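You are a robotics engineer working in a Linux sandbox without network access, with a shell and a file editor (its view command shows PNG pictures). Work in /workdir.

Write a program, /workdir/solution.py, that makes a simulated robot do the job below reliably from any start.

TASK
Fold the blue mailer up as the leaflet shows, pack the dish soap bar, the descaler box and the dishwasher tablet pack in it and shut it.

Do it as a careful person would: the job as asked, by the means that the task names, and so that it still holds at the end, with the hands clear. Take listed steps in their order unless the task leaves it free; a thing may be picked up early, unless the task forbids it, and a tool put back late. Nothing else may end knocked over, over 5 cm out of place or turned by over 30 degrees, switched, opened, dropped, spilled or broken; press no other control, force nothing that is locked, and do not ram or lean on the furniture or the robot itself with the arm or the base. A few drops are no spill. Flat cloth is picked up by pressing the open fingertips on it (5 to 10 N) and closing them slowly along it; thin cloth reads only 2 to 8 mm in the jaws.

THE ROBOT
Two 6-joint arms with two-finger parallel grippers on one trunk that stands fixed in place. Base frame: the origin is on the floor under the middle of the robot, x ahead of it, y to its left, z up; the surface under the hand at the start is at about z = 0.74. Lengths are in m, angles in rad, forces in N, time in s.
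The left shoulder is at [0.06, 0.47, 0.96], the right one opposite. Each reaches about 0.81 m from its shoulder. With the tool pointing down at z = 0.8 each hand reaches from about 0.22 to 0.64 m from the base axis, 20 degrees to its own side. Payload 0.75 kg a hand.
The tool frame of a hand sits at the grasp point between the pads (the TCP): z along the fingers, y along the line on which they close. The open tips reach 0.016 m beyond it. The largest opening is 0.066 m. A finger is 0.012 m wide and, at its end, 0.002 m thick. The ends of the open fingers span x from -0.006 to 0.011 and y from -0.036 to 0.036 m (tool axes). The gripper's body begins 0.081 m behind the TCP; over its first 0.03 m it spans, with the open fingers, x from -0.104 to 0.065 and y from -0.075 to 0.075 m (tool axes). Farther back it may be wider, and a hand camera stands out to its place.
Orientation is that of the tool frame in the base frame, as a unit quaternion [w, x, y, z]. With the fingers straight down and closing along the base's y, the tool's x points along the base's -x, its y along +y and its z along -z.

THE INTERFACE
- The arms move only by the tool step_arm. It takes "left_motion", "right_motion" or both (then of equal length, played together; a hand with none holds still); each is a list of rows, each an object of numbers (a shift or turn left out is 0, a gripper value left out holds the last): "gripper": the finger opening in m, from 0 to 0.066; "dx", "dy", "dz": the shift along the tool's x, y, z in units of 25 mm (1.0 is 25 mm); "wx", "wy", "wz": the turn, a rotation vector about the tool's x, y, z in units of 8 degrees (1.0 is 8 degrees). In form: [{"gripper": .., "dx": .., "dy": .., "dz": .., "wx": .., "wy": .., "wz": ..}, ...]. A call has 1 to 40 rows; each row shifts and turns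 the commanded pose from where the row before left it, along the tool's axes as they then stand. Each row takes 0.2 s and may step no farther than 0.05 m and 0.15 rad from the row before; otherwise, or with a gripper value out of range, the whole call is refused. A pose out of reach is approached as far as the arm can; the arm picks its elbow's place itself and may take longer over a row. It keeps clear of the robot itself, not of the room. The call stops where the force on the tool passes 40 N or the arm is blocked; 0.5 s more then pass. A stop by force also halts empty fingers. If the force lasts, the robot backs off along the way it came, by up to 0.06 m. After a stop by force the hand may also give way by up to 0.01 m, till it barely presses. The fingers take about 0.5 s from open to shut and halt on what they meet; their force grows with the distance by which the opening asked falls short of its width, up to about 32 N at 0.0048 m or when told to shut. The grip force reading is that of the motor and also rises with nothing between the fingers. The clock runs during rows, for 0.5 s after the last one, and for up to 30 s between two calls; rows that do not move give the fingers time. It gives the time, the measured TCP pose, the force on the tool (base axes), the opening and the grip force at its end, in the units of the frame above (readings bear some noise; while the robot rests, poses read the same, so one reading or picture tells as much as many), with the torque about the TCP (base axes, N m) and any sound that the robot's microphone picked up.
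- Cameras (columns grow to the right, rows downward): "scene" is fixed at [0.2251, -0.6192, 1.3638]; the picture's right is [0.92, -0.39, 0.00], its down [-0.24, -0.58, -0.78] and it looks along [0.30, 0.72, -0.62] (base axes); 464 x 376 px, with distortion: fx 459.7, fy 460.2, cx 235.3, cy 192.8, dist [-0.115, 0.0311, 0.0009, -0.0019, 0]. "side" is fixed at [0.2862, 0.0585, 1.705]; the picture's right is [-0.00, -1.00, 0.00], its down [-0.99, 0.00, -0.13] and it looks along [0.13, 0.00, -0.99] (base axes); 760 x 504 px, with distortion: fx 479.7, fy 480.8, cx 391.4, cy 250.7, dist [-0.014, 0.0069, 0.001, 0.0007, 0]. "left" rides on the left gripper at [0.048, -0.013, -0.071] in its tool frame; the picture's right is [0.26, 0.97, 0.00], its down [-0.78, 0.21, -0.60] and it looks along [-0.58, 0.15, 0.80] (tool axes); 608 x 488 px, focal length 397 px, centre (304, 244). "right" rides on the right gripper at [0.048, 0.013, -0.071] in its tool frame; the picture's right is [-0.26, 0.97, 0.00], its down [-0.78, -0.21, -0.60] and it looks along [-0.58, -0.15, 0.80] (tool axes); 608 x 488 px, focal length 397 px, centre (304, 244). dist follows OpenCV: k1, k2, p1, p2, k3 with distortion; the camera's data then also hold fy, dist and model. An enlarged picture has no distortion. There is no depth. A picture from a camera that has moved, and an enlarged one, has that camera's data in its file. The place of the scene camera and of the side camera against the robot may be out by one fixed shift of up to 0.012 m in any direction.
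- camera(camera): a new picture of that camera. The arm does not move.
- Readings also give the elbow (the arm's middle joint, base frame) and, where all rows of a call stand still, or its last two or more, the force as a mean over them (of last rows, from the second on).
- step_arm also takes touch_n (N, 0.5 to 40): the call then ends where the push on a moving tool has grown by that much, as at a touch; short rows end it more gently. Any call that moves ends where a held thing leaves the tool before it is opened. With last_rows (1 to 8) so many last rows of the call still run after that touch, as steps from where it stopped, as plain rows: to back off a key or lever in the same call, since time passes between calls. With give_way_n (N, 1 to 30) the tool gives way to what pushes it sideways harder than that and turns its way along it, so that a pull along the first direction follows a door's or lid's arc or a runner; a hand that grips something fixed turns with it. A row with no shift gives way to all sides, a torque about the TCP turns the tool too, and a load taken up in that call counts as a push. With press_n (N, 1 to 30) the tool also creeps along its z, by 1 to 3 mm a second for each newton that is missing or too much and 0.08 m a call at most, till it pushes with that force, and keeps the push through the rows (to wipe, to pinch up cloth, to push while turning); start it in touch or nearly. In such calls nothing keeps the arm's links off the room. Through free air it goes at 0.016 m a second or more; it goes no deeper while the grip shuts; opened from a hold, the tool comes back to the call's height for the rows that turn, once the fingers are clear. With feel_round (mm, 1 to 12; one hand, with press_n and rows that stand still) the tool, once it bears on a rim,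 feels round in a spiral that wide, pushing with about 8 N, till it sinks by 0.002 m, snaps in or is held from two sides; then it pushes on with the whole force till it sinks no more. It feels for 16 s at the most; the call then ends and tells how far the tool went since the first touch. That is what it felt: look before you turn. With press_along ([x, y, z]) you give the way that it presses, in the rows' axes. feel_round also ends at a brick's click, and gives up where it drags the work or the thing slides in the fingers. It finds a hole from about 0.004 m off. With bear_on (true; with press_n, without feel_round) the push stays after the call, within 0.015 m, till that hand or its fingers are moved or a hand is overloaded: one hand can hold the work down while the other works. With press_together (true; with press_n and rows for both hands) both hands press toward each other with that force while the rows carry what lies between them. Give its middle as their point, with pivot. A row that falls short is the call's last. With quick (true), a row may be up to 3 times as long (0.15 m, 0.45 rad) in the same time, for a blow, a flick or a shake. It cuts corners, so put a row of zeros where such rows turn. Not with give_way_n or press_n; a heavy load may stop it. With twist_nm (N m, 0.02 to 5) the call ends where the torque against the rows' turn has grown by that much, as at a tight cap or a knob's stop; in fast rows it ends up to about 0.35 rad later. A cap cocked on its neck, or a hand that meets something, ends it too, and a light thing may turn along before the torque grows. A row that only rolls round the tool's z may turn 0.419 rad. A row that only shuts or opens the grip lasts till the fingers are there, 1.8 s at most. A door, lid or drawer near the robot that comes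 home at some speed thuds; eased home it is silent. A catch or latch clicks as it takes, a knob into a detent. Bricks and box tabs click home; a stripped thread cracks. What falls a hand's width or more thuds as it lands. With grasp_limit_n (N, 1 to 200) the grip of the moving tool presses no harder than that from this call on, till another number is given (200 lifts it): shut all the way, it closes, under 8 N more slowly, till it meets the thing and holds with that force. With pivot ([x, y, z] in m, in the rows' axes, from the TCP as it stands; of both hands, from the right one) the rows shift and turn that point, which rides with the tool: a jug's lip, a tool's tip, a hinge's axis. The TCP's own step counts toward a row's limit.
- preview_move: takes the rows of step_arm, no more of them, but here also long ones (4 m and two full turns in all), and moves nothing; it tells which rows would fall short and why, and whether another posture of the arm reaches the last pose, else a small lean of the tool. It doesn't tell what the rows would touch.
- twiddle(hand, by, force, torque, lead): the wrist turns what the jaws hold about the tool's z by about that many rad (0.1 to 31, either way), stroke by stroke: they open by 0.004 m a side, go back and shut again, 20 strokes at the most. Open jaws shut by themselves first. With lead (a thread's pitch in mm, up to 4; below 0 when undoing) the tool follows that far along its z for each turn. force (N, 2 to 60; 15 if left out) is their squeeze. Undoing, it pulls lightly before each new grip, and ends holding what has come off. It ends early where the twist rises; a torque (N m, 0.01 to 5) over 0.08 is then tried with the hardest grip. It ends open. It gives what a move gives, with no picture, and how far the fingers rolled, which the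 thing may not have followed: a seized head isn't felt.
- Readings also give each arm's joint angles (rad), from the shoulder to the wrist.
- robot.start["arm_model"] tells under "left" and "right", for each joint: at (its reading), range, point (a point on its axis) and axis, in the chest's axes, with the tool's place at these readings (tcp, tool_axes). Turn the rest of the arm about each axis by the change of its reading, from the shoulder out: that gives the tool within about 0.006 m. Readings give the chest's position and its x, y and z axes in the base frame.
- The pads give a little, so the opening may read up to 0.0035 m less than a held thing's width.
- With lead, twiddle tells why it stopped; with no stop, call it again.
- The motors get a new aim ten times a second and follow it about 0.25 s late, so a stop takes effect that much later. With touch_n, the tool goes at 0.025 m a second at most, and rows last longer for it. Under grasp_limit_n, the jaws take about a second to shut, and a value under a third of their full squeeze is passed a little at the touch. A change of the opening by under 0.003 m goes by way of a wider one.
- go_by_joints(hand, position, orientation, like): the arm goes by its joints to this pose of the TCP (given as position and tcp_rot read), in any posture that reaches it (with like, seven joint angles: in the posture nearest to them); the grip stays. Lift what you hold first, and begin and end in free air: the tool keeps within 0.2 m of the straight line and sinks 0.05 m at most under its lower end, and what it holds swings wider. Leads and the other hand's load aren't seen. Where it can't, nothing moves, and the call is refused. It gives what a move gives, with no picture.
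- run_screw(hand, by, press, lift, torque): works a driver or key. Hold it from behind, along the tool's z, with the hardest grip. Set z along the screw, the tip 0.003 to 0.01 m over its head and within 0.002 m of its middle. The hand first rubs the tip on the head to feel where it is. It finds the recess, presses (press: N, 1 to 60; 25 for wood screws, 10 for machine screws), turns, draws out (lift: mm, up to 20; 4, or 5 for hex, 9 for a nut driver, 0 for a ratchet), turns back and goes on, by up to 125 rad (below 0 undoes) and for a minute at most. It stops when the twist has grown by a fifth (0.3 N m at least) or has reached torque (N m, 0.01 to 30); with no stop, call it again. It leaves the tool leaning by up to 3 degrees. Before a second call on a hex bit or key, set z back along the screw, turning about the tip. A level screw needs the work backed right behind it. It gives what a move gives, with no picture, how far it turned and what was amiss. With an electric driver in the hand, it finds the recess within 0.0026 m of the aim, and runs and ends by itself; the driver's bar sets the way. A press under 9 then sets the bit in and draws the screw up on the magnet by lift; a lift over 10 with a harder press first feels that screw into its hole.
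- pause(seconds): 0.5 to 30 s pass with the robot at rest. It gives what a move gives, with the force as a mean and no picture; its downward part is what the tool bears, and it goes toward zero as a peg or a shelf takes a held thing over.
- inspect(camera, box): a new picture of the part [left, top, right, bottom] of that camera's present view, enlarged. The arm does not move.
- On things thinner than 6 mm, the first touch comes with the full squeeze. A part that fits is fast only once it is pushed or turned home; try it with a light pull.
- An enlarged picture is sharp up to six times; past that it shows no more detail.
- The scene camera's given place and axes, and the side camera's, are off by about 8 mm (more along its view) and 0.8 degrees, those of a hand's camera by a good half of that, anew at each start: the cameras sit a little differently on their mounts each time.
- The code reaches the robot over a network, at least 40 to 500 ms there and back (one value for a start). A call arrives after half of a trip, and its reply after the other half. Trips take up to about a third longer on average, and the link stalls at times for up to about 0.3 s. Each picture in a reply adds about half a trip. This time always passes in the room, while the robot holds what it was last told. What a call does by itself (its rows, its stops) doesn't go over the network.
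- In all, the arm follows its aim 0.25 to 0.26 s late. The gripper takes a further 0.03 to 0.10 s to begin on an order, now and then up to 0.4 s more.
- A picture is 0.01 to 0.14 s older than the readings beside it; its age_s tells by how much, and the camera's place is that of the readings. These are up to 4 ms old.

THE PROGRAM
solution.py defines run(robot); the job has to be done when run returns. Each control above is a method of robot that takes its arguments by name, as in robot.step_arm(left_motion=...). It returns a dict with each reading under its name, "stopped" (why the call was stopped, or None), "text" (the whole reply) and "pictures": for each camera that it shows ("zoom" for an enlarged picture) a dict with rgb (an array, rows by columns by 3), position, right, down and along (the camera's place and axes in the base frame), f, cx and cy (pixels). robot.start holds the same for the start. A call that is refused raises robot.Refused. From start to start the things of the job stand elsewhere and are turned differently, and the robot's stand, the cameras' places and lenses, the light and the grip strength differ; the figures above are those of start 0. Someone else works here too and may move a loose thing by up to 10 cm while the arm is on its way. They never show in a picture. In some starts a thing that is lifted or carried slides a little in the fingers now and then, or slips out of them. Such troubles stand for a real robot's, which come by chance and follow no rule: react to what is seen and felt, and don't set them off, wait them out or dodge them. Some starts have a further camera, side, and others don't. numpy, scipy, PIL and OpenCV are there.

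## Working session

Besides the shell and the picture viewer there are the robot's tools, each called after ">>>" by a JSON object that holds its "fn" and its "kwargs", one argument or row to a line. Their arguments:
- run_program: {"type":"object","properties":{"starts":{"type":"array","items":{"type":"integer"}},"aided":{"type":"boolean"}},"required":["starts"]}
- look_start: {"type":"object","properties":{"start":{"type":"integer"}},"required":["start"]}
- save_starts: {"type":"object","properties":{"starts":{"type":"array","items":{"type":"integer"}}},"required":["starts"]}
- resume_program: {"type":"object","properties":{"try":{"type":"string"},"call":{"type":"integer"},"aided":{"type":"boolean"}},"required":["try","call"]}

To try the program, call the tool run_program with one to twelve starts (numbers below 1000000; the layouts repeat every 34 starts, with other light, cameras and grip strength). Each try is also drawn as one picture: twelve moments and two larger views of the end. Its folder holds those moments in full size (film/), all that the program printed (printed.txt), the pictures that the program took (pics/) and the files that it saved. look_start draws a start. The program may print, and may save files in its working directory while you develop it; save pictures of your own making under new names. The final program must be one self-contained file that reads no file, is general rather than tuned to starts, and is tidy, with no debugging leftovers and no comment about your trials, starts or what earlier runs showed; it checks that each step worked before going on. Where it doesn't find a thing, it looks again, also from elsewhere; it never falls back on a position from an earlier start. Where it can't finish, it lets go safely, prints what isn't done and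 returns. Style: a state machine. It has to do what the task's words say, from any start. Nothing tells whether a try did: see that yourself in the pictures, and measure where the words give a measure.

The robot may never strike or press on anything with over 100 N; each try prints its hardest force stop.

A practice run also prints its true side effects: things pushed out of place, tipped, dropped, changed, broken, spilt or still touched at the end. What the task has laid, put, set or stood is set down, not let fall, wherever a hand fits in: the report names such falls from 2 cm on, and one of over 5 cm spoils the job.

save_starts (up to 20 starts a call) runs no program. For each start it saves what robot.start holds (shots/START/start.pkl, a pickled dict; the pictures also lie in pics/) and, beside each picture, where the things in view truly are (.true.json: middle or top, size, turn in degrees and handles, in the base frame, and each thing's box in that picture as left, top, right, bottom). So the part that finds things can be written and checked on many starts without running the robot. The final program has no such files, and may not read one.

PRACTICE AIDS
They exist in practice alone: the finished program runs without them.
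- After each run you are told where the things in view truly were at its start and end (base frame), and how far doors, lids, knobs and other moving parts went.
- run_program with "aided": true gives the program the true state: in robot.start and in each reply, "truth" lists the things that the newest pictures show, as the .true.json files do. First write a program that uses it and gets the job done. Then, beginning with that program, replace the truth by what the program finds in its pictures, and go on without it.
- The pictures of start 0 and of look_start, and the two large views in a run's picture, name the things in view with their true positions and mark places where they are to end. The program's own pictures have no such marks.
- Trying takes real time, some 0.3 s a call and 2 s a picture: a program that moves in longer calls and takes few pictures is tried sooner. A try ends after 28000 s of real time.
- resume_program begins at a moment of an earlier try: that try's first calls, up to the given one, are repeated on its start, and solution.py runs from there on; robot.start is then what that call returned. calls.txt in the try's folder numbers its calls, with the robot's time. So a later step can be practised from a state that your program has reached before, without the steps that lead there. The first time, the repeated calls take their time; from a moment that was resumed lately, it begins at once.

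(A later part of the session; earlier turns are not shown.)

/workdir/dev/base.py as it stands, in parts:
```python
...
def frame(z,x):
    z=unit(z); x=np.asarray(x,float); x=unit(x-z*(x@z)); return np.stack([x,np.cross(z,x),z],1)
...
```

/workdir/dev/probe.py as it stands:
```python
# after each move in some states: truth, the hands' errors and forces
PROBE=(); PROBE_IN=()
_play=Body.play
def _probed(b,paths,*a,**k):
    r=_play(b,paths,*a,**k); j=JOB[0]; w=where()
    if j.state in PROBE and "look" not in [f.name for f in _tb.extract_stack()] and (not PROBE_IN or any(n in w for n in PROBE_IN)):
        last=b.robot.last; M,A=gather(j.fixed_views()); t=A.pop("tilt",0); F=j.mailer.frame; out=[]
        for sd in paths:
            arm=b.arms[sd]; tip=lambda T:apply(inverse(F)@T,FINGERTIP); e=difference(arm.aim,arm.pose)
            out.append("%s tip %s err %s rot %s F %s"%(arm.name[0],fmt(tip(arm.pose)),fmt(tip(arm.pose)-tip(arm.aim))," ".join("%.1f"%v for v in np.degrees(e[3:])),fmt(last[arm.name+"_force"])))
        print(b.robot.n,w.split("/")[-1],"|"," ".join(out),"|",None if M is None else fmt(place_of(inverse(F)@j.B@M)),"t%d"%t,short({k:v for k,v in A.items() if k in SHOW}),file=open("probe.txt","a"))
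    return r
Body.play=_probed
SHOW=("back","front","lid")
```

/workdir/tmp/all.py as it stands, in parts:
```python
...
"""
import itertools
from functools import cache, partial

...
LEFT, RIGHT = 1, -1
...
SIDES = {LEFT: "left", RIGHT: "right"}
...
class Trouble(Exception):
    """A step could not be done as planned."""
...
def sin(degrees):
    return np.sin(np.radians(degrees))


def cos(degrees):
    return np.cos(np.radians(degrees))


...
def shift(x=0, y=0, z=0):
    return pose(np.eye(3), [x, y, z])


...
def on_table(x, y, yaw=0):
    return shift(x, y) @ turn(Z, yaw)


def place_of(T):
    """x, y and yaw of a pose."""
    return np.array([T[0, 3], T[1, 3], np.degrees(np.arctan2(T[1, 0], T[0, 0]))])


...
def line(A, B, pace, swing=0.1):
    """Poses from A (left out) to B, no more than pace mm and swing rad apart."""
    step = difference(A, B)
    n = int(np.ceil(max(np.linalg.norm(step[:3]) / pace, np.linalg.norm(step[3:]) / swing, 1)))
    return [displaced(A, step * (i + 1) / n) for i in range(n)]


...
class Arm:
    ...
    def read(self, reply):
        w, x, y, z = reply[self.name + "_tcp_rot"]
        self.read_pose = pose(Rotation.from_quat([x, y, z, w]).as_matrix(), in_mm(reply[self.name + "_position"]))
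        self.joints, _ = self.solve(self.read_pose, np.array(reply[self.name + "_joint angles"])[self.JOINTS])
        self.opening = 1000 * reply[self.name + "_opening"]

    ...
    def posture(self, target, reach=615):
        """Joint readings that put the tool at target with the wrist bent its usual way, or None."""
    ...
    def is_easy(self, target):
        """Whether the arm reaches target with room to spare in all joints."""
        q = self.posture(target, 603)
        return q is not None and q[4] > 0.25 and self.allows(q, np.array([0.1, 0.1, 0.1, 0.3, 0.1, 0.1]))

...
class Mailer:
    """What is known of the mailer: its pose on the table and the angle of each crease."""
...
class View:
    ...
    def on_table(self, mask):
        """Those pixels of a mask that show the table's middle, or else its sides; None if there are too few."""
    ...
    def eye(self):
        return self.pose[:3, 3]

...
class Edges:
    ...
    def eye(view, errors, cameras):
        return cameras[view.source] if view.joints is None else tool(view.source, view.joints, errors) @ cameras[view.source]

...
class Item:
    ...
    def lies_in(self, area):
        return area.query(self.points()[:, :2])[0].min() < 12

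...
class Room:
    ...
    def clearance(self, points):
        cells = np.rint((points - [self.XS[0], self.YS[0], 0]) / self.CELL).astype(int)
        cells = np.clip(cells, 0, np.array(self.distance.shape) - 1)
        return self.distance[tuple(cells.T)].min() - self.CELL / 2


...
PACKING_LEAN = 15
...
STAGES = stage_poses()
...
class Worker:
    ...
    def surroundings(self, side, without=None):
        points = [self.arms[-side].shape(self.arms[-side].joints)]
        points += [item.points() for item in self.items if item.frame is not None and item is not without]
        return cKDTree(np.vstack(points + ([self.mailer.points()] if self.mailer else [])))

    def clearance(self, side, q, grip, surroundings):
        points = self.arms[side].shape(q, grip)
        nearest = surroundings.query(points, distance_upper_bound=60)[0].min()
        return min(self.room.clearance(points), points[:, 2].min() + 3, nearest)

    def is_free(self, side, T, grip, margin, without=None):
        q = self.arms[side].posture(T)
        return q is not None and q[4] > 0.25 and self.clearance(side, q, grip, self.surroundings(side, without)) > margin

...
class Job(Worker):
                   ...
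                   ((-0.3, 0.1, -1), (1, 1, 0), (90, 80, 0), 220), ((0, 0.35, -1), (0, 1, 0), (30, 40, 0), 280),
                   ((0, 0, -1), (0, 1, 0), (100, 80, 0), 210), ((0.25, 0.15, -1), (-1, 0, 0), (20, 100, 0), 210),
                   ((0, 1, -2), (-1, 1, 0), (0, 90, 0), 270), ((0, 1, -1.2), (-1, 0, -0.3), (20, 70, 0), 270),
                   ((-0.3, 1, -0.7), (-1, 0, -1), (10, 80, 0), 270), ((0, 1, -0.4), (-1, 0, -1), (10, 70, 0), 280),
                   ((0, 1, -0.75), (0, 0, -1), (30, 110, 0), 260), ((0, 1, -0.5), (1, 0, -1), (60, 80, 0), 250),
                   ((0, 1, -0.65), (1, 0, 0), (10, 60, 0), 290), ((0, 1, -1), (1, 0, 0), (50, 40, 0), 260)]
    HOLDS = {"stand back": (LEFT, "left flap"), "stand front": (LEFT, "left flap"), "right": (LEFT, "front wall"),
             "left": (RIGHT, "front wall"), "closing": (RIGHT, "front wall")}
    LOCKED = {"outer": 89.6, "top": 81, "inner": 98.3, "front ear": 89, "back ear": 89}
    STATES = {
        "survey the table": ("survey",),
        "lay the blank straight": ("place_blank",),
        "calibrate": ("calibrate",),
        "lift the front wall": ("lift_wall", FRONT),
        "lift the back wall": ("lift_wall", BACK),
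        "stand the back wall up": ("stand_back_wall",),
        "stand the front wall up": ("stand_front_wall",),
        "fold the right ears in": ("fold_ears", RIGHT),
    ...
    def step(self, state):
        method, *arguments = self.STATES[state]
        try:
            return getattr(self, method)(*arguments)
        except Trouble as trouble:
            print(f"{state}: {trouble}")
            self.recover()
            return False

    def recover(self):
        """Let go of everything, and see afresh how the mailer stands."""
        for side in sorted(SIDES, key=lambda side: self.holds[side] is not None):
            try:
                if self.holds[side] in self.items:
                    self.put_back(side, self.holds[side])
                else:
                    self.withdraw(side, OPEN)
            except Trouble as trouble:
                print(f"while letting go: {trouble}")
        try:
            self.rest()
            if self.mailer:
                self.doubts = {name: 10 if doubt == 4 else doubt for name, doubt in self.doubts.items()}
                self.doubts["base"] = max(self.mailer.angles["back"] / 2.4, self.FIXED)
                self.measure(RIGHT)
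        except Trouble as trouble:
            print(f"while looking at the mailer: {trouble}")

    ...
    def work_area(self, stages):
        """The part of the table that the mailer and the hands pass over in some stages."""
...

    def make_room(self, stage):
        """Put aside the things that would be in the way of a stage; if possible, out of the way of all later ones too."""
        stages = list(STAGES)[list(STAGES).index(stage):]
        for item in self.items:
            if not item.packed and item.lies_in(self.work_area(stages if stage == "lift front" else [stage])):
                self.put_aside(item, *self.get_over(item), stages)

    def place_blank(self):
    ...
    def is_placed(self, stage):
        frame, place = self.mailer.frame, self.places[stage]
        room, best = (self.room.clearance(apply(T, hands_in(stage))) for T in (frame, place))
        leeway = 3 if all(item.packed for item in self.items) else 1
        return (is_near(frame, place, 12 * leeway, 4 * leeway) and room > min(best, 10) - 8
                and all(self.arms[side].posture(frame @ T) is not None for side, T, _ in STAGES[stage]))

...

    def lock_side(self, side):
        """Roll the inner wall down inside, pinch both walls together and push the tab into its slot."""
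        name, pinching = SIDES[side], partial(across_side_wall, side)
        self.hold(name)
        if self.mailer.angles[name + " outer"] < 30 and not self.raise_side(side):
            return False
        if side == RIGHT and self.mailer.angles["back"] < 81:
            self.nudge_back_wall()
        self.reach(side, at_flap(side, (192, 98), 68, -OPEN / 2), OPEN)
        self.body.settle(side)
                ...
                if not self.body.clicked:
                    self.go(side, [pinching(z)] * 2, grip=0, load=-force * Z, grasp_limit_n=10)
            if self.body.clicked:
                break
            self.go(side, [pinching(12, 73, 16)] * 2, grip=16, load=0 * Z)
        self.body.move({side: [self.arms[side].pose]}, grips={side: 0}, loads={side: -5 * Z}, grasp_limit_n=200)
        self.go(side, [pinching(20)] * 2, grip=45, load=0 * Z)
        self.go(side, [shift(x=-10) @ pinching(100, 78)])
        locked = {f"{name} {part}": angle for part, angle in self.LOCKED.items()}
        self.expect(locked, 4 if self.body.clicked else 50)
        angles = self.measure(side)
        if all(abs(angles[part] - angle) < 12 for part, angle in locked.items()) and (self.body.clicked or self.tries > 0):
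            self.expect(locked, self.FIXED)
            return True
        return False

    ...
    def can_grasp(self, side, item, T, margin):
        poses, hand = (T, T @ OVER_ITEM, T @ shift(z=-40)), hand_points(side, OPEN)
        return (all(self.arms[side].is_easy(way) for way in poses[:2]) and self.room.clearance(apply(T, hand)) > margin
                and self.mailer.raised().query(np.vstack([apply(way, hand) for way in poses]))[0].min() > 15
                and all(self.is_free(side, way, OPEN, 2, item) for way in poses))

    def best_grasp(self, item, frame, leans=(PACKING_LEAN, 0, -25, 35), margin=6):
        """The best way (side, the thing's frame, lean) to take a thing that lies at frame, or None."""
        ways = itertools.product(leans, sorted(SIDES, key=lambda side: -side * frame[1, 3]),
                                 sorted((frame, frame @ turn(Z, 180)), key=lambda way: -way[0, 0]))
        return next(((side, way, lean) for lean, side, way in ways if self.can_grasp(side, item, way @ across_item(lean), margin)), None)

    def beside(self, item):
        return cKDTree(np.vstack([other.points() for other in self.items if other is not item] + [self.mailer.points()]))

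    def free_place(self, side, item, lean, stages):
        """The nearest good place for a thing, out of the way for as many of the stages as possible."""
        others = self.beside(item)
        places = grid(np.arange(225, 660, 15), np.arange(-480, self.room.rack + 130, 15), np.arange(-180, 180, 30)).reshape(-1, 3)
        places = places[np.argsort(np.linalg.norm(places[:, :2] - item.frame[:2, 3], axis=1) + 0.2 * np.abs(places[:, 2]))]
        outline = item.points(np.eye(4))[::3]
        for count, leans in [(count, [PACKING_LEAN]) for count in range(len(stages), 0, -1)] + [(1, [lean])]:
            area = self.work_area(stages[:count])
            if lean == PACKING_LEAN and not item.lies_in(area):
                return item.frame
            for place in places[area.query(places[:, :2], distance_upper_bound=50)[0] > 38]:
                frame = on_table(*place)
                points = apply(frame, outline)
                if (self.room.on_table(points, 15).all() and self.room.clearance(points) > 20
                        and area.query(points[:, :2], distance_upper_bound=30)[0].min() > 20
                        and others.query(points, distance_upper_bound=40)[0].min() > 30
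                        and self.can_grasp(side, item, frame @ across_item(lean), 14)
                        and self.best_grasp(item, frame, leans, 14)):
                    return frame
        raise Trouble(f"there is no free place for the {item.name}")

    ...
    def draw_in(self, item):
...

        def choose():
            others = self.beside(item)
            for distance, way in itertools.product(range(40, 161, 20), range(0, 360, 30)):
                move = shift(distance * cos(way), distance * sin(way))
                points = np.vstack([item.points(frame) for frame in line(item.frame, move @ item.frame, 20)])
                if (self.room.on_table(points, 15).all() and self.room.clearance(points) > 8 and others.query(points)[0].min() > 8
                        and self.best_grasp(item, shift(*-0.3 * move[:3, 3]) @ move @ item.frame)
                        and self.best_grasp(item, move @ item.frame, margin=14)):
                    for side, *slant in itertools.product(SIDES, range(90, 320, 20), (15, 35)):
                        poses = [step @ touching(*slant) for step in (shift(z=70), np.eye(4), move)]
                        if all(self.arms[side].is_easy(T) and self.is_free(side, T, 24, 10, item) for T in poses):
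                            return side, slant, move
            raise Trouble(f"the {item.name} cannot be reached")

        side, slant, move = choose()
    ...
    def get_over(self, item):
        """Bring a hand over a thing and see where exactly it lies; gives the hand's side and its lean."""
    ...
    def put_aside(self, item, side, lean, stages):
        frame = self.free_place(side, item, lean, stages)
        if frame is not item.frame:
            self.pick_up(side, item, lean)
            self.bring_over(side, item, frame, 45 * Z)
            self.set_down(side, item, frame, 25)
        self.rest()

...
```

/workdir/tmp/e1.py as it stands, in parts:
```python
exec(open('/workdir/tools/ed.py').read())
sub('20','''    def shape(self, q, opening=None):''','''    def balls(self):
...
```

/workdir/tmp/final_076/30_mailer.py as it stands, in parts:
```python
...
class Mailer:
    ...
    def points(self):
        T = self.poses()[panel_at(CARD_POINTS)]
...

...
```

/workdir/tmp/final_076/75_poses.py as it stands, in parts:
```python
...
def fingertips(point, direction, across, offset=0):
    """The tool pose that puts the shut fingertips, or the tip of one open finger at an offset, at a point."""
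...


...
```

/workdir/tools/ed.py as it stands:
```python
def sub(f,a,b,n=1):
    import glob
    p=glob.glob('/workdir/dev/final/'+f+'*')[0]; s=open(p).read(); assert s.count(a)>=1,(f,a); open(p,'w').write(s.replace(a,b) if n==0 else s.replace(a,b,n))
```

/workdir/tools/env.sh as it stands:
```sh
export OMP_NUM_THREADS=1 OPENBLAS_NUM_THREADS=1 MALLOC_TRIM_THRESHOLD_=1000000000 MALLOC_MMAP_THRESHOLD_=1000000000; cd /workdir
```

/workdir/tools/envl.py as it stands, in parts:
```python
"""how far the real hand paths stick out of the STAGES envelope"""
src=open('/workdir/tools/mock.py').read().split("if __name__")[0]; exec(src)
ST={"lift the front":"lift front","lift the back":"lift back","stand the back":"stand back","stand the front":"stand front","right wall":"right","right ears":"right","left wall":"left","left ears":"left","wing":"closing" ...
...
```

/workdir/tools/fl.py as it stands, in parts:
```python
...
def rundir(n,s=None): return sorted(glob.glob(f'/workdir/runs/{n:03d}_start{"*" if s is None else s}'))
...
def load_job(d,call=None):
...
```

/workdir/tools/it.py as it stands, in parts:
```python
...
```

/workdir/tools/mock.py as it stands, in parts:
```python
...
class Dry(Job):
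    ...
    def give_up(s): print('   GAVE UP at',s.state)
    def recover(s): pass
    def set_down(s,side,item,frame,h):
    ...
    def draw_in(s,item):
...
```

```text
truly, at the end (base frame, m): blue mailer middle [0.372, -0.058, 0.741], turned -86.0 degrees; dish soap bar middle [0.373, -0.057, 0.769], turned 4.0 degrees; blue mailer inside top [0.376, -0.058, 0.743], turned -86.0 degrees; descaler box middle [0.374, -0.024, 0.751], turned 8.0 degrees; dishwasher tablet pack middle [0.377, -0.082, 0.751], turned -176.0 degrees; vent tube middle [0.422, 0.325, 0.8], turned -90.0 degrees; vent tube middle [0.492, 0.325, 0.8], turned -90.0 degrees; vent tube middle [0.562, 0.325, 0.8], turned -90.0 degrees; bottle teat middle [0.402, 0.415, 0.758], turned -90.0 degrees; blue mailer right wall top middle [0.378, -0.138, 0.805], turned to 81.7 degrees (shut 90.0, open 0.0); bottle teat middle [0.487, 0.415, 0.758], turned -90.0 degrees; blue mailer right outer wall middle [0.379, -0.142, 0.773], turned to 89.6 degrees (shut 90.0, open 0.0); blue mailer right front ear middle [0.351, -0.14, 0.772], turned to 89.4 degrees (shut 90.0, open 0.0); blue mailer right inner wall middle [0.378, -0.134, 0.775], turned to 97.5 degrees (shut 90.0, open 0.0); blue mailer right lid wing middle [0.38, -0.126, 0.78], turned to 99.7 degrees (shut 90.0, open 0.0); blue mailer right back ear middle [0.403, -0.136, 0.771], turned to 89.4 degrees (shut 90.0, open 0.0)
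truly, parts that move: blue mailer left wall top turns from 90 (shut) to 0 (open) degrees: -0 at the start, -0 to 99.5 on the way, 84.9 at the end; blue mailer left inner wall turns from 90 (shut) to 0 (open) degrees: -0 at the start, -0.1 to 112.6 on the way, 94.4 at the end; blue mailer left outer wall turns from 90 (shut) to 0 (open) degrees: -0 at the start, -0.2 to 90.4 on the way, 89.6 at the end; blue mailer left front ear turns from 90 (shut) to 0 (open) degrees: -0 at the start, -43.3 to 139.9 on the way, 89.3 at the end; blue mailer left back ear turns from 90 (shut) to 0 (open) degrees: 0 at the start, -45.3 to 151.1 on the way, 89.4 at the end; blue mailer right wall top turns from 90 (shut) to 0 (open) degrees: -0 at the start, -0 to 99.3 on the way, 81.7 at the end; blue mailer right inner wall turns from 90 (shut) to 0 (open) degrees: -0 at the start, -0 to 112 on the way, 97.5 at the end; blue mailer right back ear turns from 90 (shut) to 0 (open) degrees: 0 at the start, -45.3 to 144.1 on the way, 89.4 at the end
calls 785 time 1502.2 MB 323

start 213: the program ran to its end; ended at 1261 s after 808 calls; force stops 0; side effects: none; picture: runs/077_start213/film.png
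truly, at the start (base frame, m): blue mailer middle [0.381, -0.039, 0.741], turned -126.0 degrees; dish soap bar middle [0.548, 0.211, 0.749], turned 44.0 degrees; blue mailer inside top [0.385, -0.042, 0.743], turned -126.0 degrees; descaler box middle [0.318, 0.267, 0.748], turned -27.0 degrees; dishwasher tablet pack middle [0.563, -0.317, 0.748], turned 29.0 degrees; blue mailer left front ear middle [0.378, 0.086, 0.741], turned to -0.0 degrees (shut 90.0, open 0.0); blue mailer front wall middle [0.319, 0.005, 0.741], turned to 0.0 degrees (shut 90.0, open 0.0); vent tube middle [0.422, 0.325, 0.8], turned -90.0 degrees; blue mailer left outer wall middle [0.448, 0.054, 0.741], turned to -0.0 degrees (shut 90.0, open 0.0); blue mailer left wall top middle [0.469, 0.083, 0.741], turned to -0.0 degrees (shut 90.0, open 0.0); blue mailer left inner wall middle [0.488, 0.11, 0.741], turned to -0.0 degrees (shut 90.0, open 0.0); vent tube middle [0.492, 0.325, 0.8], turned -90.0 degrees; blue mailer right outer wall middle [0.314, -0.133, 0.741], turned to -0.0 degrees (shut 90.0, open 0.0); blue mailer right wall top middle [0.294, -0.161, 0.741], turned to -0.0 degrees (shut 90.0, open 0.0); blue mailer right back ear middle [0.384, -0.164, 0.741], turned to 0.0 degrees (shut 90.0, open 0.0); blue mailer right front ear middle [0.262, -0.076, 0.741], turned to -0.0 degrees (shut 90.0, open 0.0)
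truly, at the end (base frame, m): blue mailer middle [0.34, -0.035, 0.741], turned -91.0 degrees; dish soap bar middle [0.339, -0.035, 0.769], turned -1.0 degrees; blue mailer inside top [0.344, -0.035, 0.743], turned -91.0 degrees; descaler box middle [0.341, -0.002, 0.751], turned 178.0 degrees; dishwasher tablet pack middle [0.342, -0.059, 0.751], turned -1.0 degrees; vent tube middle [0.422, 0.325, 0.8], turned -90.0 degrees; vent tube middle [0.492, 0.325, 0.8], turned -90.0 degrees; vent tube middle [0.562, 0.325, 0.8], turned -90.0 degrees; bottle teat middle [0.402, 0.415, 0.758], turned -90.0 degrees; blue mailer right wall top middle [0.339, -0.115, 0.805], turned to 84.6 degrees (shut 90.0, open 0.0); bottle teat middle [0.487, 0.415, 0.758], turned -90.0 degrees; blue mailer right outer wall middle [0.339, -0.119, 0.773], turned to 89.6 degrees (shut 90.0, open 0.0); blue mailer right back ear middle [0.364, -0.115, 0.771], turned to 89.4 degrees (shut 90.0, open 0.0); blue mailer right inner wall middle [0.339, -0.111, 0.774], turned to 94.7 degrees (shut 90.0, open 0.0); blue mailer right lid wing middle [0.341, -0.104, 0.78], turned to 98.8 degrees (shut 90.0, open 0.0); blue mailer right front ear middle [0.311, -0.115, 0.773], turned to 89.3 degrees (shut 90.0, open 0.0)
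truly, parts that move: blue mailer left front ear turns from 90 (shut) to 0 (open) degrees: -0 at the start, -39.9 to 140 on the way, 89.3 at the end; blue mailer front wall turns from 90 (shut) to 0 (open) degrees: 0 at the start, 0 to 152.4 on the way, 85.6 at the end; blue mailer left outer wall turns from 90 (shut) to 0 (open) degrees: -0 at the start, -0.2 to 90.3 on the way, 89.6 at the end; blue mailer left wall top turns from 90 (shut) to 0 (open) degrees: -0 at the start, -0 to 98.2 on the way, 95 at the end; blue mailer left inner wall turns from 90 (shut) to 0 (open) degrees: -0 at the start, -0 to 111.5 on the way, 84.4 at the end; blue mailer right outer wall turns from 90 (shut) to 0 (open) degrees: -0 at the start, -0.1 to 90.4 on the way, 89.6 at the end; blue mailer right wall top turns from 90 (shut) to 0 (open) degrees: -0 at the start, -0 to 97.7 on the way, 84.6 at the end; blue mailer right back ear turns from 90 (shut) to 0 (open) degrees: 0 at the start, -44.1 to 138.4 on the way, 89.4 at the end
calls 808 time 1261.3 MB 325
```

```bash
cd /workdir; . tools/env.sh; cut -c1-220 runs/077_start211/states.txt | tail -n 12; python3 tools/it.py 77 211 0 800 | head -c 1500; awk '$1>=700 && $1<=742' runs/077_start211/moves.txt | cut -c1-130 | head -c 3500
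```

```text
fold right ears in #413      ok 436 -34 -11  ba77 fr84 lbe-19 lfe-18 rbe79 rfe79
raise right wall #463      ok 436 -28 -11  ba87 fr85 lbe-19 lfe-18 rfe79 rt26
lock right wall #480 <click>     ok 438 -29 -11  ba84 fr85 lbe-19 lfe-18 rfe89 ri98 rt82
fold left ears in #495 [near yellow 0.94][slide 0 0 0 0 0 0 0.64]     ok 403 -83 10 t2 ba84 fr86 lfe76 rbe89 rfe89 ri98 ro90 rt82
raise left wall #564      ok 404 -85 11 t1 ba84 fr86 lfe81 lt25 rbe89 rfe89 ri98 ro90 rt82
lock left wall #577 <click>     ok 409 -86 11  ba84 fr84 lfe89 li97 rbe89 rfe89 ri98 ro90 rt82
set box down #593 [near yellow 0.90][slide 0 0 0 0 0 0 0.90]     ok 335 -70 0 t1 ba84 fr84 lfe89 li97 rbe89 rfe89 ri98 ro90 rt82
pack descaler box #654 [near red 0.94][slide 0 0 0 0 0 0 0.93][in red 0.76]     ok 338 -73 3  ba84 fr84 lbe89 lfe89 li97 lo90 lt83 rt83
pack tablet pack #688 [near white 0.94][slide 0 0 0 0 0 0 0.90][in white 0.60]     ok 338 -72 3  ba84 fr84 lt83 rbe89 rfe89 ri96 ro90 rt83
pack soap bar #719      FAILED 336 -73 4  fr84 rbe89 rfe89 ri96 ro90 rt83
pack soap bar #740      FAILED 336 -73 4  fr84 rbe89 rfe89 ri96 ro90 rt83
pack soap bar #762      FAILED 336 -73 4  fr84 rbe89 rfe89 ri96 ro90 rt83
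3 survey:1633 dish soap [611.  66. 749. -21.   0.]
3 survey:1633 descaler  [472. 103. 748.  74.   0.]
3 survey:1633 dishwashe [ 470. -347.  748.   80.    0.]
41 bring_over:2115 descaler  [601. 156. 793.   0.   1.]
49 sight_item:2028 descaler  [599. 150. 748.   0.   0.]
58 bring_over:2115 dish soap [258. 164. 793. 119.   1.]
66 drag:1738 dish soap [258. 165. 749. 119.   0.]
510 bring_over:2115 dish soap [289. -58. 792. -90.   1.]
518 hold:1783 dish soap [285. -56. 749. -91.   0.]
607 sight_item:2028 dish soap [270. -24. 749. -90.   0.]
616 bring_over:2115 dish soap [344.  56. 791.  -1.   0.]
624 hold:1783 dish soap [345.  58. 749.   0.   0.]
677 bring_over:2115 descaler  [313. -48. 847.   3.   0.]
687 pack:2181 descaler  [338. -48. 751.   2.   0.]
708 bring_over:2115 dishwashe [313. -96. 847.   3.   0.]
718 pack:2181 descaler  [336. -38. 751.  -3.   0.]
718 pack:2181 dishwashe [343. -98. 751.   5.   0.]
700 1091s pick_up:2090 | L 47 398 254 e -3 2 -1 r0.4 F 1 0 1 g66 | R 115 -289 35 e -2 -0 -1 r0.5 F -2 0 -0 g66 | 
702 1093s pick_up:2093 | L 47 399 254 e -3 2 -1 r0.4 F 2 -2 -0 g66 | R 118 -280 4 e -1 -0 -1 r0.4 F -3 -0 2 g66 | 
703 1095s pick_up:2096 | L 47 399 254 e -3 2 -1 r0.4 F 1 -1 0 g66 | R 120 -280 4 e 2 1 -1 r0.3 F -1 -0 2 g41 | 
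705 1096s pick_up:2102 | L 47 399 254 e -3 2 -1 r0.4 F 2 -1 0 g66 | R 118 -280 38 e -1 -0 -2 r0.4 F 0 0 -3 g41 | 
706 1105s bring_over:2112 | L 46 399 254 e -4 2 -0 r0.4 F 1 -0 -0 g66 | R -42 -182 50 e -19 -159 -52 r32.4 F 2 2 -2 g41 | 
707 1108s bring_over:2112 | L 46 399 254 e -4 2 -0 r0.5 F 1 0 0 g66 | R -26 -23 102 e -3 0 -1 r0.3 F -1 -4 -0 g41 | 
712 1110s set_down:2123 | L 45 399 254 e -4 2 -0 r0.5 F 1 0 -0 g66 | R 1 -24 77 e -1 -1 -1 r0.1 F -2 -4 -0 g41 | 
713 1111s set_down:2124 | L 45 399 254 e -4 2 -0 r0.5 F 1 0 0 g66 | R 1 -23 77 e -1 -0 -1 r0.1 F -3 -3 0 g41 | 
714 1113s set_down:2125 | L 45 399 254 e -4 2 -0 r0.5 F 1 -0 -0 g66 | R 3 -23 13 e 1 0 2 r0.2 F -0 1 0 g41 | 
715 1114s set_down:2126 | L 45 399 254 e -4 2 -0 r0.6 F 0 1 -0 g66 | R 4 -23 12 e 2 0 2 r0.1 F -0 1 0 g49 | 
716 1115s set_down:2128 | L 45 399 254 e -4 2 -0 r0.6 F 1 -1 0 g66 | R 3 -24 79 e 1 -1 1 r0.3 F 0 -0 -3 g49 | 
717 1116s pack:2180 | L 45 399 254 e -4 2 -0 r0.6 F 1 0 0 g66 | R -25 -22 105 e -0 1 2 r0.4 F 2 3 -2 g49 | 
719 1124s pack:2183 | L 45 399 254 e -4 2 0 r0.6 F 1 -0 -0 g66 | R 17 -258 257 e 2 -2 2 r0.4 F 3 1 0 g66 | 
720 1126s pack:2164 | L -18 160 191 e -2 -1 -1 r0.6 F -1 0 1 g66 | R 16 -258 257 e 2 -2 3 r0.4 F 3 2 0 g66 | 
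722 1128s pack:2164 | L -77 137 164 e 0 1 -1 r0.4 F 1 0 -2 g66 | R 16 -258 257 e 1 -2 3 r0.4 F 2 1 0 g66 | 
727 1132s get_over:2074 | L 62 395 257 e -1 -1 3 r0.3 F 0 -0 -2 g66 | R 13 -259 257 e 1 -2 2 r0.4 F 2 -0 1 g66 | 
728 1142s recover:1613 | L 62 396 259 e -1 0 5 r0.6 F -1 -0 -0 g66 | R 12 -259 257 e 0 -3 2 r0.4 F 2 1 -1 g66 | 
729 1144s recover:1613 | L 61 401 322 e -3 -1 -2 r0.4 F 0 0 -2 g66 | R 12 -259 257 e 0 -3 2 r0.4 F 1 -0 1 g66 | 
730 1145s recover:1613 | L 61 402 323 e -2 -1 -1 r0.4 F -0 2 -2 g66 | R 12 -259 256 e 0 -3 2 r0.6 F 3 0 1 g66 | 
731 1146s recover:1613 | L 61 402 323 e -2 -1 -1 r0.5 F -0 0 -2 g66 | R 10 -265 327 e -1 -2 3 r0.3 F 0 0 -2 g66 | 
732 1147s recover:1617 | L 61 402 323 e -2 -1 -0 r0.5 F -0 -0 -2 g66 | R 11 -259 254 e -1 -3 -0 r0.5 F 0 -1 1 g66 | 
733 1149s recover:1617 | L 62 395 253 e -1 -0 -1 r0.5 F 0 -0 2 g66 | R 11 -259 253 e -1 -3 -1 r0.5 F 0 -1 1 g66 | 
734 1152s recover:1621 | L 62 395 252 e -1 -0 -2 r0.5 F -0 -0 1 g66 | R -24 -174 139 e -1 0 -1 r0.8 F 0 -0 1 g66 | 
736 1154s recover:1621 | L 62 395 252 e -1 -0 -3 r0.5 F 0 0 1 g66 | R -90 -125 162 e -2 1 2 r0.5 F 3 2 0 g66 | 
741 1158s pack:2163 | L 63 395 251 e -1 -0 -3 r0.5 F -0 0 1 g66 | R 13 -253 254 e 2 3 -0 r0.3 F -3 -0 -1 g66 | 
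742 1161s pack:2164 | L -11 163 187 e 1 1 -5 r0.4 F -1 -1 2 g66 | R 13 -254 255 e 2 3 0 r0.2 F -2 -1 -0 g66 | 
```

View /workdir/runs/077_start211/film.png

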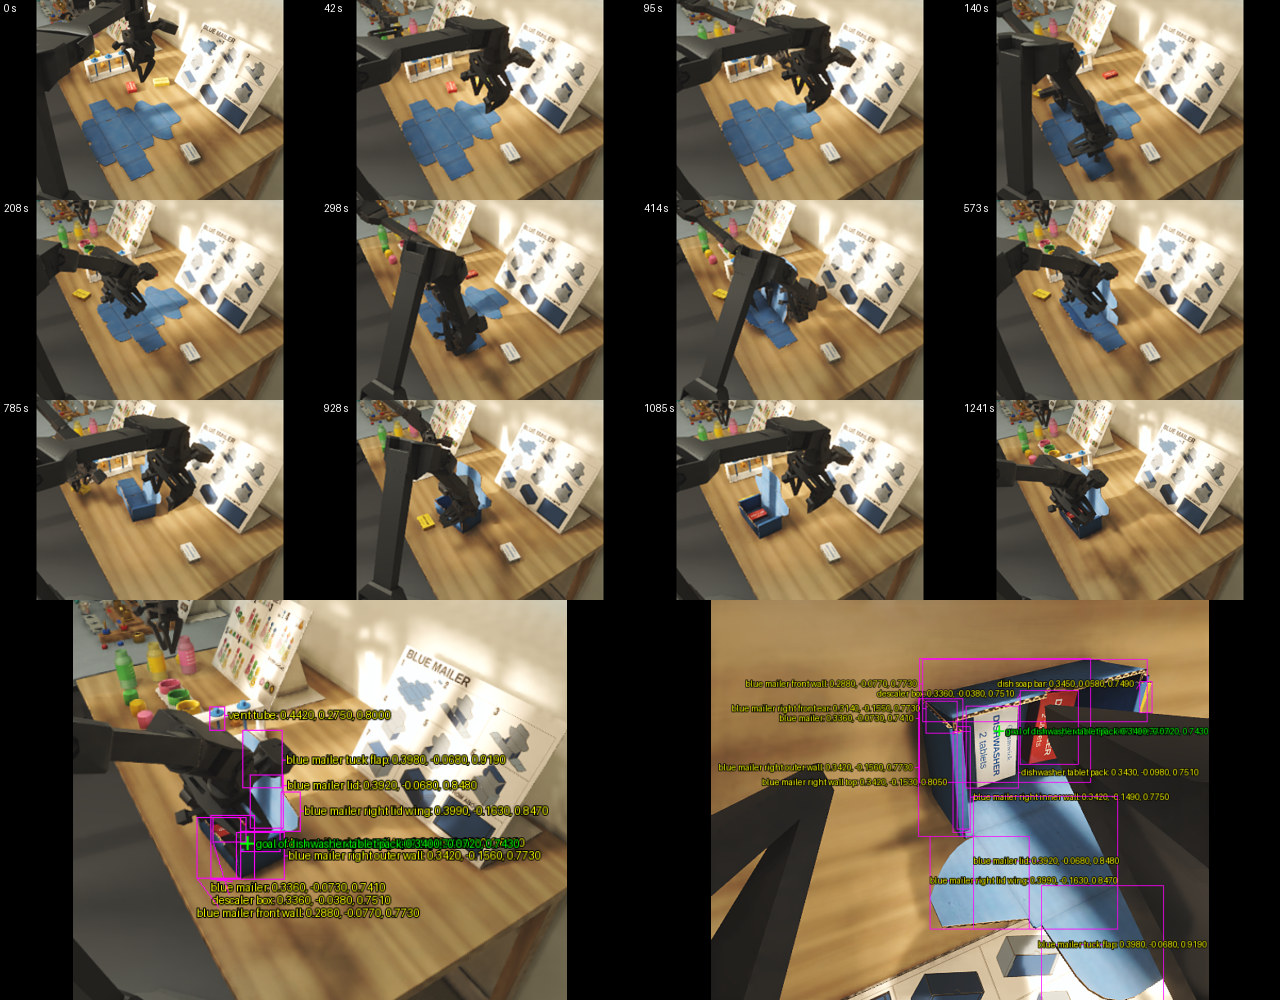

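```bash
cd /workdir; . tools/env.sh; sed -n '/^def viewpoint/,$p' dev/final/75_poses.py | tail -n 62; grep -n "def raised" -A5 dev/final/30_mailer.py; cat > tmp/q.py <<'E'
exec(open('/workdir/tools/fl.py').read())
j=load_job(rundir(77,211)[0],719); it=j.items[2]; print(place_of(it.frame),place_of(j.mailer.frame),j.room.rack,j.room.front,{k:place_of(p).round() for k,p in j.places.items()})
others=j.beside(it)
def touching(heading, lean):
    toward = np.array([cos(heading), sin(heading), 0])
    return fingertips(it.frame[:3, 3] + (it.size[2] + 1) * Z, -sin(lean) * toward - cos(lean) * Z, -toward)
for d in (20,40,60,80,100):
  for way in range(0,360,30):
    move=shift(d*cos(way),d*sin(way)); pts=np.vstack([it.points(f) for f in line(it.frame,move@it.frame,20)])
    a=[j.room.on_table(pts,15).all(),j.room.clearance(pts)>8,others.query(pts)[0].min()>8]
    if all(a):
        b=[bool(j.best_grasp(it,shift(*-0.3*move[:3,3])@move@it.frame)),bool(j.best_grasp(it,move@it.frame,margin=14))]
        if any(b): print(d,way,b)
for side,*sl in itertools.product(SIDES,range(0,360,20),(15,35)):
    T=touching(*sl); r=[(j.arms[side].is_easy(P),j.is_free(side,P,24,10,it)) for P in (shift(z=70)@T,T)]
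    if np.all(r): print(side,sl,end='; ')
E
python3 tmp/q.py | head -c 2500
```

```text
def viewpoint(arm, direction, housing, target, distance):
    """A pose whose camera sees target from a distance, clear of the fingers; directions are (ahead, inward, up)."""
    mirror = np.array([1, -arm.side, 1])
    axes = axes_from(mirror * direction, -mirror * housing)
    eye = target - distance * axes @ arm.camera[:3, :3] @ unit([0, -0.15, 1])
    return pose(axes, eye - axes @ arm.camera[:3, 3])


116:    def raised(self):
117-        """A search tree of the points that stand up from the table."""
118-        points = self.points()
119-        return cKDTree(points[points[:, 2] > 10])
120-
121-    def first_hit(self, eye, rays):
[345.  60.   0.] [338.2 -71.7   3. ] 250.0 190 {'left': array([405., -80.,  10.]), 'closing': array([335., -70.,   0.]), 'stand back': array([385., -50.,   0.]), 'lift front': array([385., -50.,   0.]), 'lift back': array([365., -20.,   0.]), 'stand front': array([385., -50.,   0.]), 'right': array([435., -30., -10.])}
40 60 [False, True]
40 90 [True, True]
40 120 [True, True]
60 60 [True, True]
60 90 [True, True]
60 120 [True, True]
60 150 [False, True]
80 30 [False, True]
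80 60 [True, True]
80 90 [True, True]
80 120 [True, True]
80 150 [True, True]
100 30 [False, True]
100 60 [True, True]
100 90 [True, False]
100 120 [True, True]
100 150 [True, True]
100 180 [False, True]
1 [60, 35]; 1 [100, 15]; 
```

```bash
cd /workdir; . tools/env.sh; sed -n '/^def stage_poses\|^STAGES\|^def side_stage/,/^def viewpoint/p' dev/final/75_poses.py | head -n 70; cat >> tmp/q.py <<'E'
print()
for side,*sl in itertools.product([LEFT],range(0,360,20),(0,15,25,35,45)):
    T=touching(*sl); a=j.arms[side]; S=j.surroundings(side,it); r=[]
    for P in (shift(z=70)@T,T,shift(y=40)@T):
        q=a.posture(P); r.append(-99 if q is None or not a.is_easy(P) else round(j.clearance(side,q,24,S)))
    if min(r)>3: print(sl,r,end='; ')
E
python3 tmp/q.py | tail -n 1 | head -c 2500
```

```text
def stage_poses():
    """For each stage of the work, the poses (side, pose, opening) at which the hands need the most room."""
    stages = {}
    for end in (FRONT, BACK):
        stages["lift " + ENDS[end]] = [(LEFT, ON_BASE, OPEN), (LEFT, on_end_wall(end), 30)] + [(RIGHT, T, OPEN) for T in (
            prying(end, 133, 5), prying(end, 105, 3), *[under_wall(end, a, 74) for a in (2, 50, 80)],
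            under_wall(end, 17, 150))]
    stages["stand back"] = [(LEFT, ON_LEFT_FLAP, OPEN)] + [(RIGHT, T, 0) for T in (
        behind_lid(16, out=160), behind_lid(16), behind_lid(35), behind_lid(55), behind_lid(130), behind_lid(40, 85, 160, 42),
        against_wall(BACK, 134), against_wall(BACK, 157))]
    stages["stand front"] = [(LEFT, ON_LEFT_FLAP, OPEN)] + [(RIGHT, against_wall(FRONT, angle), 0) for angle in (25, 155)]
    closing = [(RIGHT, on_front_wall(RIGHT, 87), 0), (LEFT, on_tuck(LEFT, 82), 0), (LEFT, ON_RIM, 40),
               (RIGHT, shift(z=30) @ astride_tuck(0, 40, 54), 54), (RIGHT, astride_tuck(69, 104), 43)]
    for side in (RIGHT, LEFT):
        ears = [T for end in ENDS for T in way_to_ear(side, end) + [behind_ear(side, end, a) for a in (-15, 15, 45, 90, 142)]]
        flap = [under_flap(side, 0, 1, 75, 25), under_flap(side, 0, 1, 58, -32), at_flap(side, (200, 130), 33, OPEN / 2),
                at_flap(side, (192, 98), 68, -OPEN / 2), *rolling_in(side)[:6], across_side_wall(side, 12)]
        stages[SIDES[side]] = ([(-side, tilted(side, share) @ on_front_wall(-side, 87), 0) for share in (0, 1)]
                               + [(side, T, 0) for T in ears + squeezing_in(side)[-1:]] + [(side, T, OPEN) for T in flap])
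        closing += [(side, on_tuck(side) @ shift(z=-back), 50) for back in (0, 100)]
        closing += [(side, T, 0) for T in (way_to_wing(side), *[behind_wing(side, a) for a in (30, 120, 170)])]
        closing += [(side, shift(z=z) @ across_item(), 50) for z in (3, 95)]
    stages["right"] += [(RIGHT, beside_lid(x, out), OPEN) for x, out in ((105, 135), (24, 52))]
    stages["right"] += [(LEFT, ON_LEFT_FLAP, OPEN)]
    stages["left"] += [(LEFT, on_front_wall(LEFT, 87), 0)]
    return stages | {"closing": closing}


STAGES = stage_poses()
FLAT_STAGES = list(STAGES)[:4]


def thinned(points):
    return points[np.unique(points // 14, axis=0, return_index=True)[1]]


def hands_in(stage):
    return thinned(np.vstack([apply(T, hand_points(side, grip)) for side, T, grip in STAGES[stage]]))


def card_in(stage):
    back = {"lift front": 0, "lift back": 0, "stand back": 20}.get(stage, 85)
    return thinned(Mailer(np.eye(4), {"back": back}).points())


def viewpoint(arm, direction, housing, target, distance):
[0, 0] [23, 9, 10]; [60, 15] [11, 4, 18]; [80, 15] [16, 4, 8]; [100, 15] [17, 11, 8]; [160, 0] [31, 4, 22]; [160, 15] [37, 4, 21]; [160, 25] [38, 12, 12]; [180, 0] [29, 6, 16]; [180, 15] [36, 6, 21]; [180, 25] [36, 12, 12]; [200, 0] [15, 5, 7]; [200, 15] [31, 4, 21]; 
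```

```bash
cd /workdir; . tools/env.sh; cp -r dev/final tmp/final_077; cat > tmp/e.py <<'E'
exec(open('/workdir/tools/ed.py').read())
sub('10','import itertools\n','import copy\nimport itertools\n')
sub('90','''        self.recover()
        states = list(self.STATES)
''','''        self.recover(look=False)
        states = list(self.STATES)
''')
sub('90','''    def recover(self):
''','''    def recover(self, look=True):
''')
sub('90','''            if self.mailer:
                self.doubts = {''','''            if look and self.mailer:
                self.doubts = {''')
sub('90','''    def make_room(self, stage):
        """Put aside the things that would be in the way of a stage; if possible, out of the way of all later ones too."""
        stages = list(STAGES)[list(STAGES).index(stage):]
        for item in self.items:
            if not item.packed and item.lies_in(self.work_area(stages if stage == "lift front" else [stage])):
                self.put_aside(item, *self.get_over(item), stages)
''','''    def foreseen(self, stage):
        """A copy of the job to plan with, in which the open box stands at its place for a stage."""
        job = copy.copy(self)
        job.mailer = Mailer(self.places[stage], {"front": 88, "back": 85} | self.locked(LEFT) | self.locked(RIGHT))
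        return job

    def make_room(self, stage):
        """Put aside the things that would be in the way of a stage; if possible, out of the way of all later ones too."""
        def would_be_hemmed_in(item):
            return self.best_grasp(item, item.frame) and not self.foreseen(stage).best_grasp(item, item.frame)

        stages = list(STAGES)[list(STAGES).index(stage):]
        for item in self.items:
            if not item.packed and (item.lies_in(self.work_area(stages if stage == "lift front" else [stage]))
                                    or stage == "closing" and not self.is_placed(stage) and would_be_hemmed_in(item)):
                self.put_aside(item, *self.get_over(item), stages)
''')
sub('90','''    LOCKED = {"outer": 89.6, "top": 81, "inner": 98.3, "front ear": 89, "back ear": 89}
''','')
sub('90','''        locked = {f"{name} {part}": angle for part, angle in self.LOCKED.items()}
''','''        locked = self.locked(side)
''')
sub('90','''    def lock_side(self, side):
''','''    @staticmethod
    def locked(side):
        angles = {"outer": 89.6, "top": 81, "inner": 98.3, "front ear": 89, "back ear": 89}
        return {f"{SIDES[side]} {part}": angle for part, angle in angles.items()}

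    def lock_side(self, side):
''')
sub('90','''for way in poses]))[0].min() > 15''','''for way in poses]))[0].min() > 9 + margin''')
sub('90','''            area = self.work_area(stages[:count])
            if lean == PACKING_LEAN and not item.lies_in(area):
''','''            area, later = self.work_area(stages[:count]), self.foreseen(stages[count - 1])
            if lean == PACKING_LEAN and not item.lies_in(area) and later.best_grasp(item, item.frame, leans):
''')
sub('90','''and self.best_grasp(item, frame, leans, 14)):''','''and later.best_grasp(item, frame, leans, 14)):''')
sub('90','''        def choose():
            others = self.beside(item)
            for distance, way in itertools.product(range(40, 161, 20), range(0, 360, 30)):
                move = shift(distance * cos(way), distance * sin(way))
                points = np.vstack([item.points(frame) for frame in line(item.frame, move @ item.frame, 20)])
                if (self.room.on_table(points, 15).all() and self.room.clearance(points) > 8 and others.query(points)[0].min() > 8
                        and self.best_grasp(item, shift(*-0.3 * move[:3, 3]) @ move @ item.frame)
                        and self.best_grasp(item, move @ item.frame, margin=14)):
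                    for side, *slant in itertools.product(SIDES, range(90, 320, 20), (15, 35)):
                        poses = [step @ touching(*slant) for step in (shift(z=70), np.eye(4), move)]
                        if all(self.arms[side].is_easy(T) and self.is_free(side, T, 24, 10, item) for T in poses):
                            return side, slant, move
            raise Trouble(f"the {item.name} cannot be reached")
''','''        def has_room(side, slant, step, margin):
            T = step @ touching(*slant)
            return self.arms[side].is_easy(T) and self.is_free(side, T, 24, margin, item)

        def moves():
            others = self.beside(item)
            gap = min(8, others.query(item.points())[0].min() - 1)
            for distance, way in itertools.product(range(40, 161, 20), range(0, 360, 30)):
                move = shift(distance * cos(way), distance * sin(way))
                points = np.vstack([item.points(frame) for frame in line(item.frame, move @ item.frame, 20)])
                if (self.room.on_table(points[-len(item.points()):], 15).all() and self.room.clearance(points) > 8
                        and others.query(points)[0].min() > gap and self.best_grasp(item, move @ item.frame, margin=14)
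                        and self.best_grasp(item, shift(*0.7 * move[:3, 3]) @ item.frame)):
                    yield move

        def choose():
            for margin in (10, 4):
                hands = [(side, slant) for side, *slant in itertools.product(SIDES, range(90, 450, 20), (15, 25, 35))
                         if all(has_room(side, slant, shift(z=z), margin) for z in (0, 70))]
                for move in moves() if hands else ():
                    for side, slant in hands:
                        if has_room(side, slant, move, margin):
                            return side, slant, move
            raise Trouble(f"the {item.name} cannot be reached")
''')
sub('90','''                points = np.vstack([item.points(frame) for frame in line(item.frame, move @ item.frame, 20)])
                if (self.room.on_table(points[-len(item.points()):], 15).all() and self.room.clearance(points) > 8
''','''                points = np.vstack([item.points(frame) for frame in line(item.frame, move @ item.frame, 20)])
                if (self.room.on_table(item.points(move @ item.frame), 15).all() and self.room.clearance(points) > 8
''')
s=open('/workdir/tools/mock.py').read()
s=s.replace("def recover(s): pass","def recover(s,look=True): pass")
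open('/workdir/tools/mock.py','w').write(s)
E
python3 tmp/e.py; grep -n "recover\|LOCKED" dev/harness.py dev/aid.py dev/probe.py | head; cat > tmp/q.py <<'E'
exec(open('/workdir/tools/fl.py').read())
j=load_job(rundir(77,211)[0],719); it=j.items[2]
def tr(side,T,g): print('travel',side,T[:3,3].round(),T[:3,2].round(2)); raise SystemExit
j.travel=tr; t=time.time()
try: j.draw_in(it)
finally: print(time.time()-t)
E
python3 tmp/q.py | head -c 1000; (N=1 python3 tools/mock.py 7 3 8 28 > tmp/m1.txt & N=2 python3 tools/mock.py 7 17 12 14 > tmp/m2.txt; wait); cat tmp/m1.txt tmp/m2.txt | cut -c1-170 | sed '/ cal /s/\[[^]]*\] //g; s/front.*rack/rack/' | head -c 5000
```

```text
travel 1 [342.  69. 102.] [ 0.1 -0.4 -0.9]
0.9631931781768799
start 7 [ 298. -124.   -1.] rack 255.0
   park lay the  15 descaler left [600. 180.  30.]
   park lay the  15 dishwash right [ 465. -360.    0.]
   park lay the  35 dish soa left [255. 180. 120.]
    cal 26 calls 428 pics 284 t 1250 cpu 35
     raise the left wall raise_side q5 11
start 3 [ 325. -175.   12.] rack 245.0
   park lay the  15 descaler left [600. 150.   0.]
   park lay the  15 dishwash right [ 525. -375.    0.]
   park lay the  0 dish soa left [495. 135.   0.]
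   park fold the 15 dish soa left [285. 210.  90.]
    cal 27 calls 452 pics 294 t 1323 cpu 48
start 8 [353. -85.  -5.] rack 260.0
   park lay the  15 descaler left [615. 165.   0.]
   park lay the  15 dish soa left [330. 285.  30.]
    cal 27 calls 436 pics 299 t 1283 cpu 31
     fold the left wing fold_wing rack 4
start 28 [ 416. -161.   -2.] rack 245.0
   park lay the  15 descaler left [300. 255.  60.]
   park lay the  15 dishwash right [ 555. -360.   30.]
   park lay the  15 dish soa left [330. 360. -60.]
    cal 27 calls 439 pics 289 t 1295 cpu 39
start 7 [ 298. -124.   -1.] rack 255.0
   park lay the  15 descaler left [600. 180.  30.]
   park lay the  15 dishwash right [ 465. -360.    0.]
   park lay the  35 dish soa left [255. 180. 120.]
    cal 26 calls 428 pics 284 t 1253 cpu 35
     raise the left wall raise_side q5 9
start 17 [ 331. -111.   16.] rack 300.0
   park lay the  0 descaler left [300. 315.  60.]
   park lay the  15 dish soa left [330. 420. -60.]
   park pack the -25 dishwash right [ 630. -270. -120.]
    cal 28 calls 426 pics 282 t 1238 cpu 29
start 12 [270. -37.  -1.] rack 300.0
   park lay the  15 dishwash right [ 555. -360.   30.]
   park lay the  15 dish soa left [420. 225. 120.]
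   park pack the -25 descaler left [240. 240.   0.]
    cal 27 calls 439 pics 294 t 1282 cpu 30
     pack the descaler box get_over plate 4
     pack the descaler box pick_up plate 2
start 14 [394. -69. -10.] rack 325.0
   park lay the  15 dishwash right [ 480. -360.    0.]
    cal 29 calls 414 pics 283 t 1209 cpu 33
     fold the left ears in fold_ears leaflet 2
     raise the left wall raise_side leaflet 2
     raise the left wall raise_side q5 10
     fold the left wing fold_wing leaflet -14
     fold the left wing look leaflet -18
```

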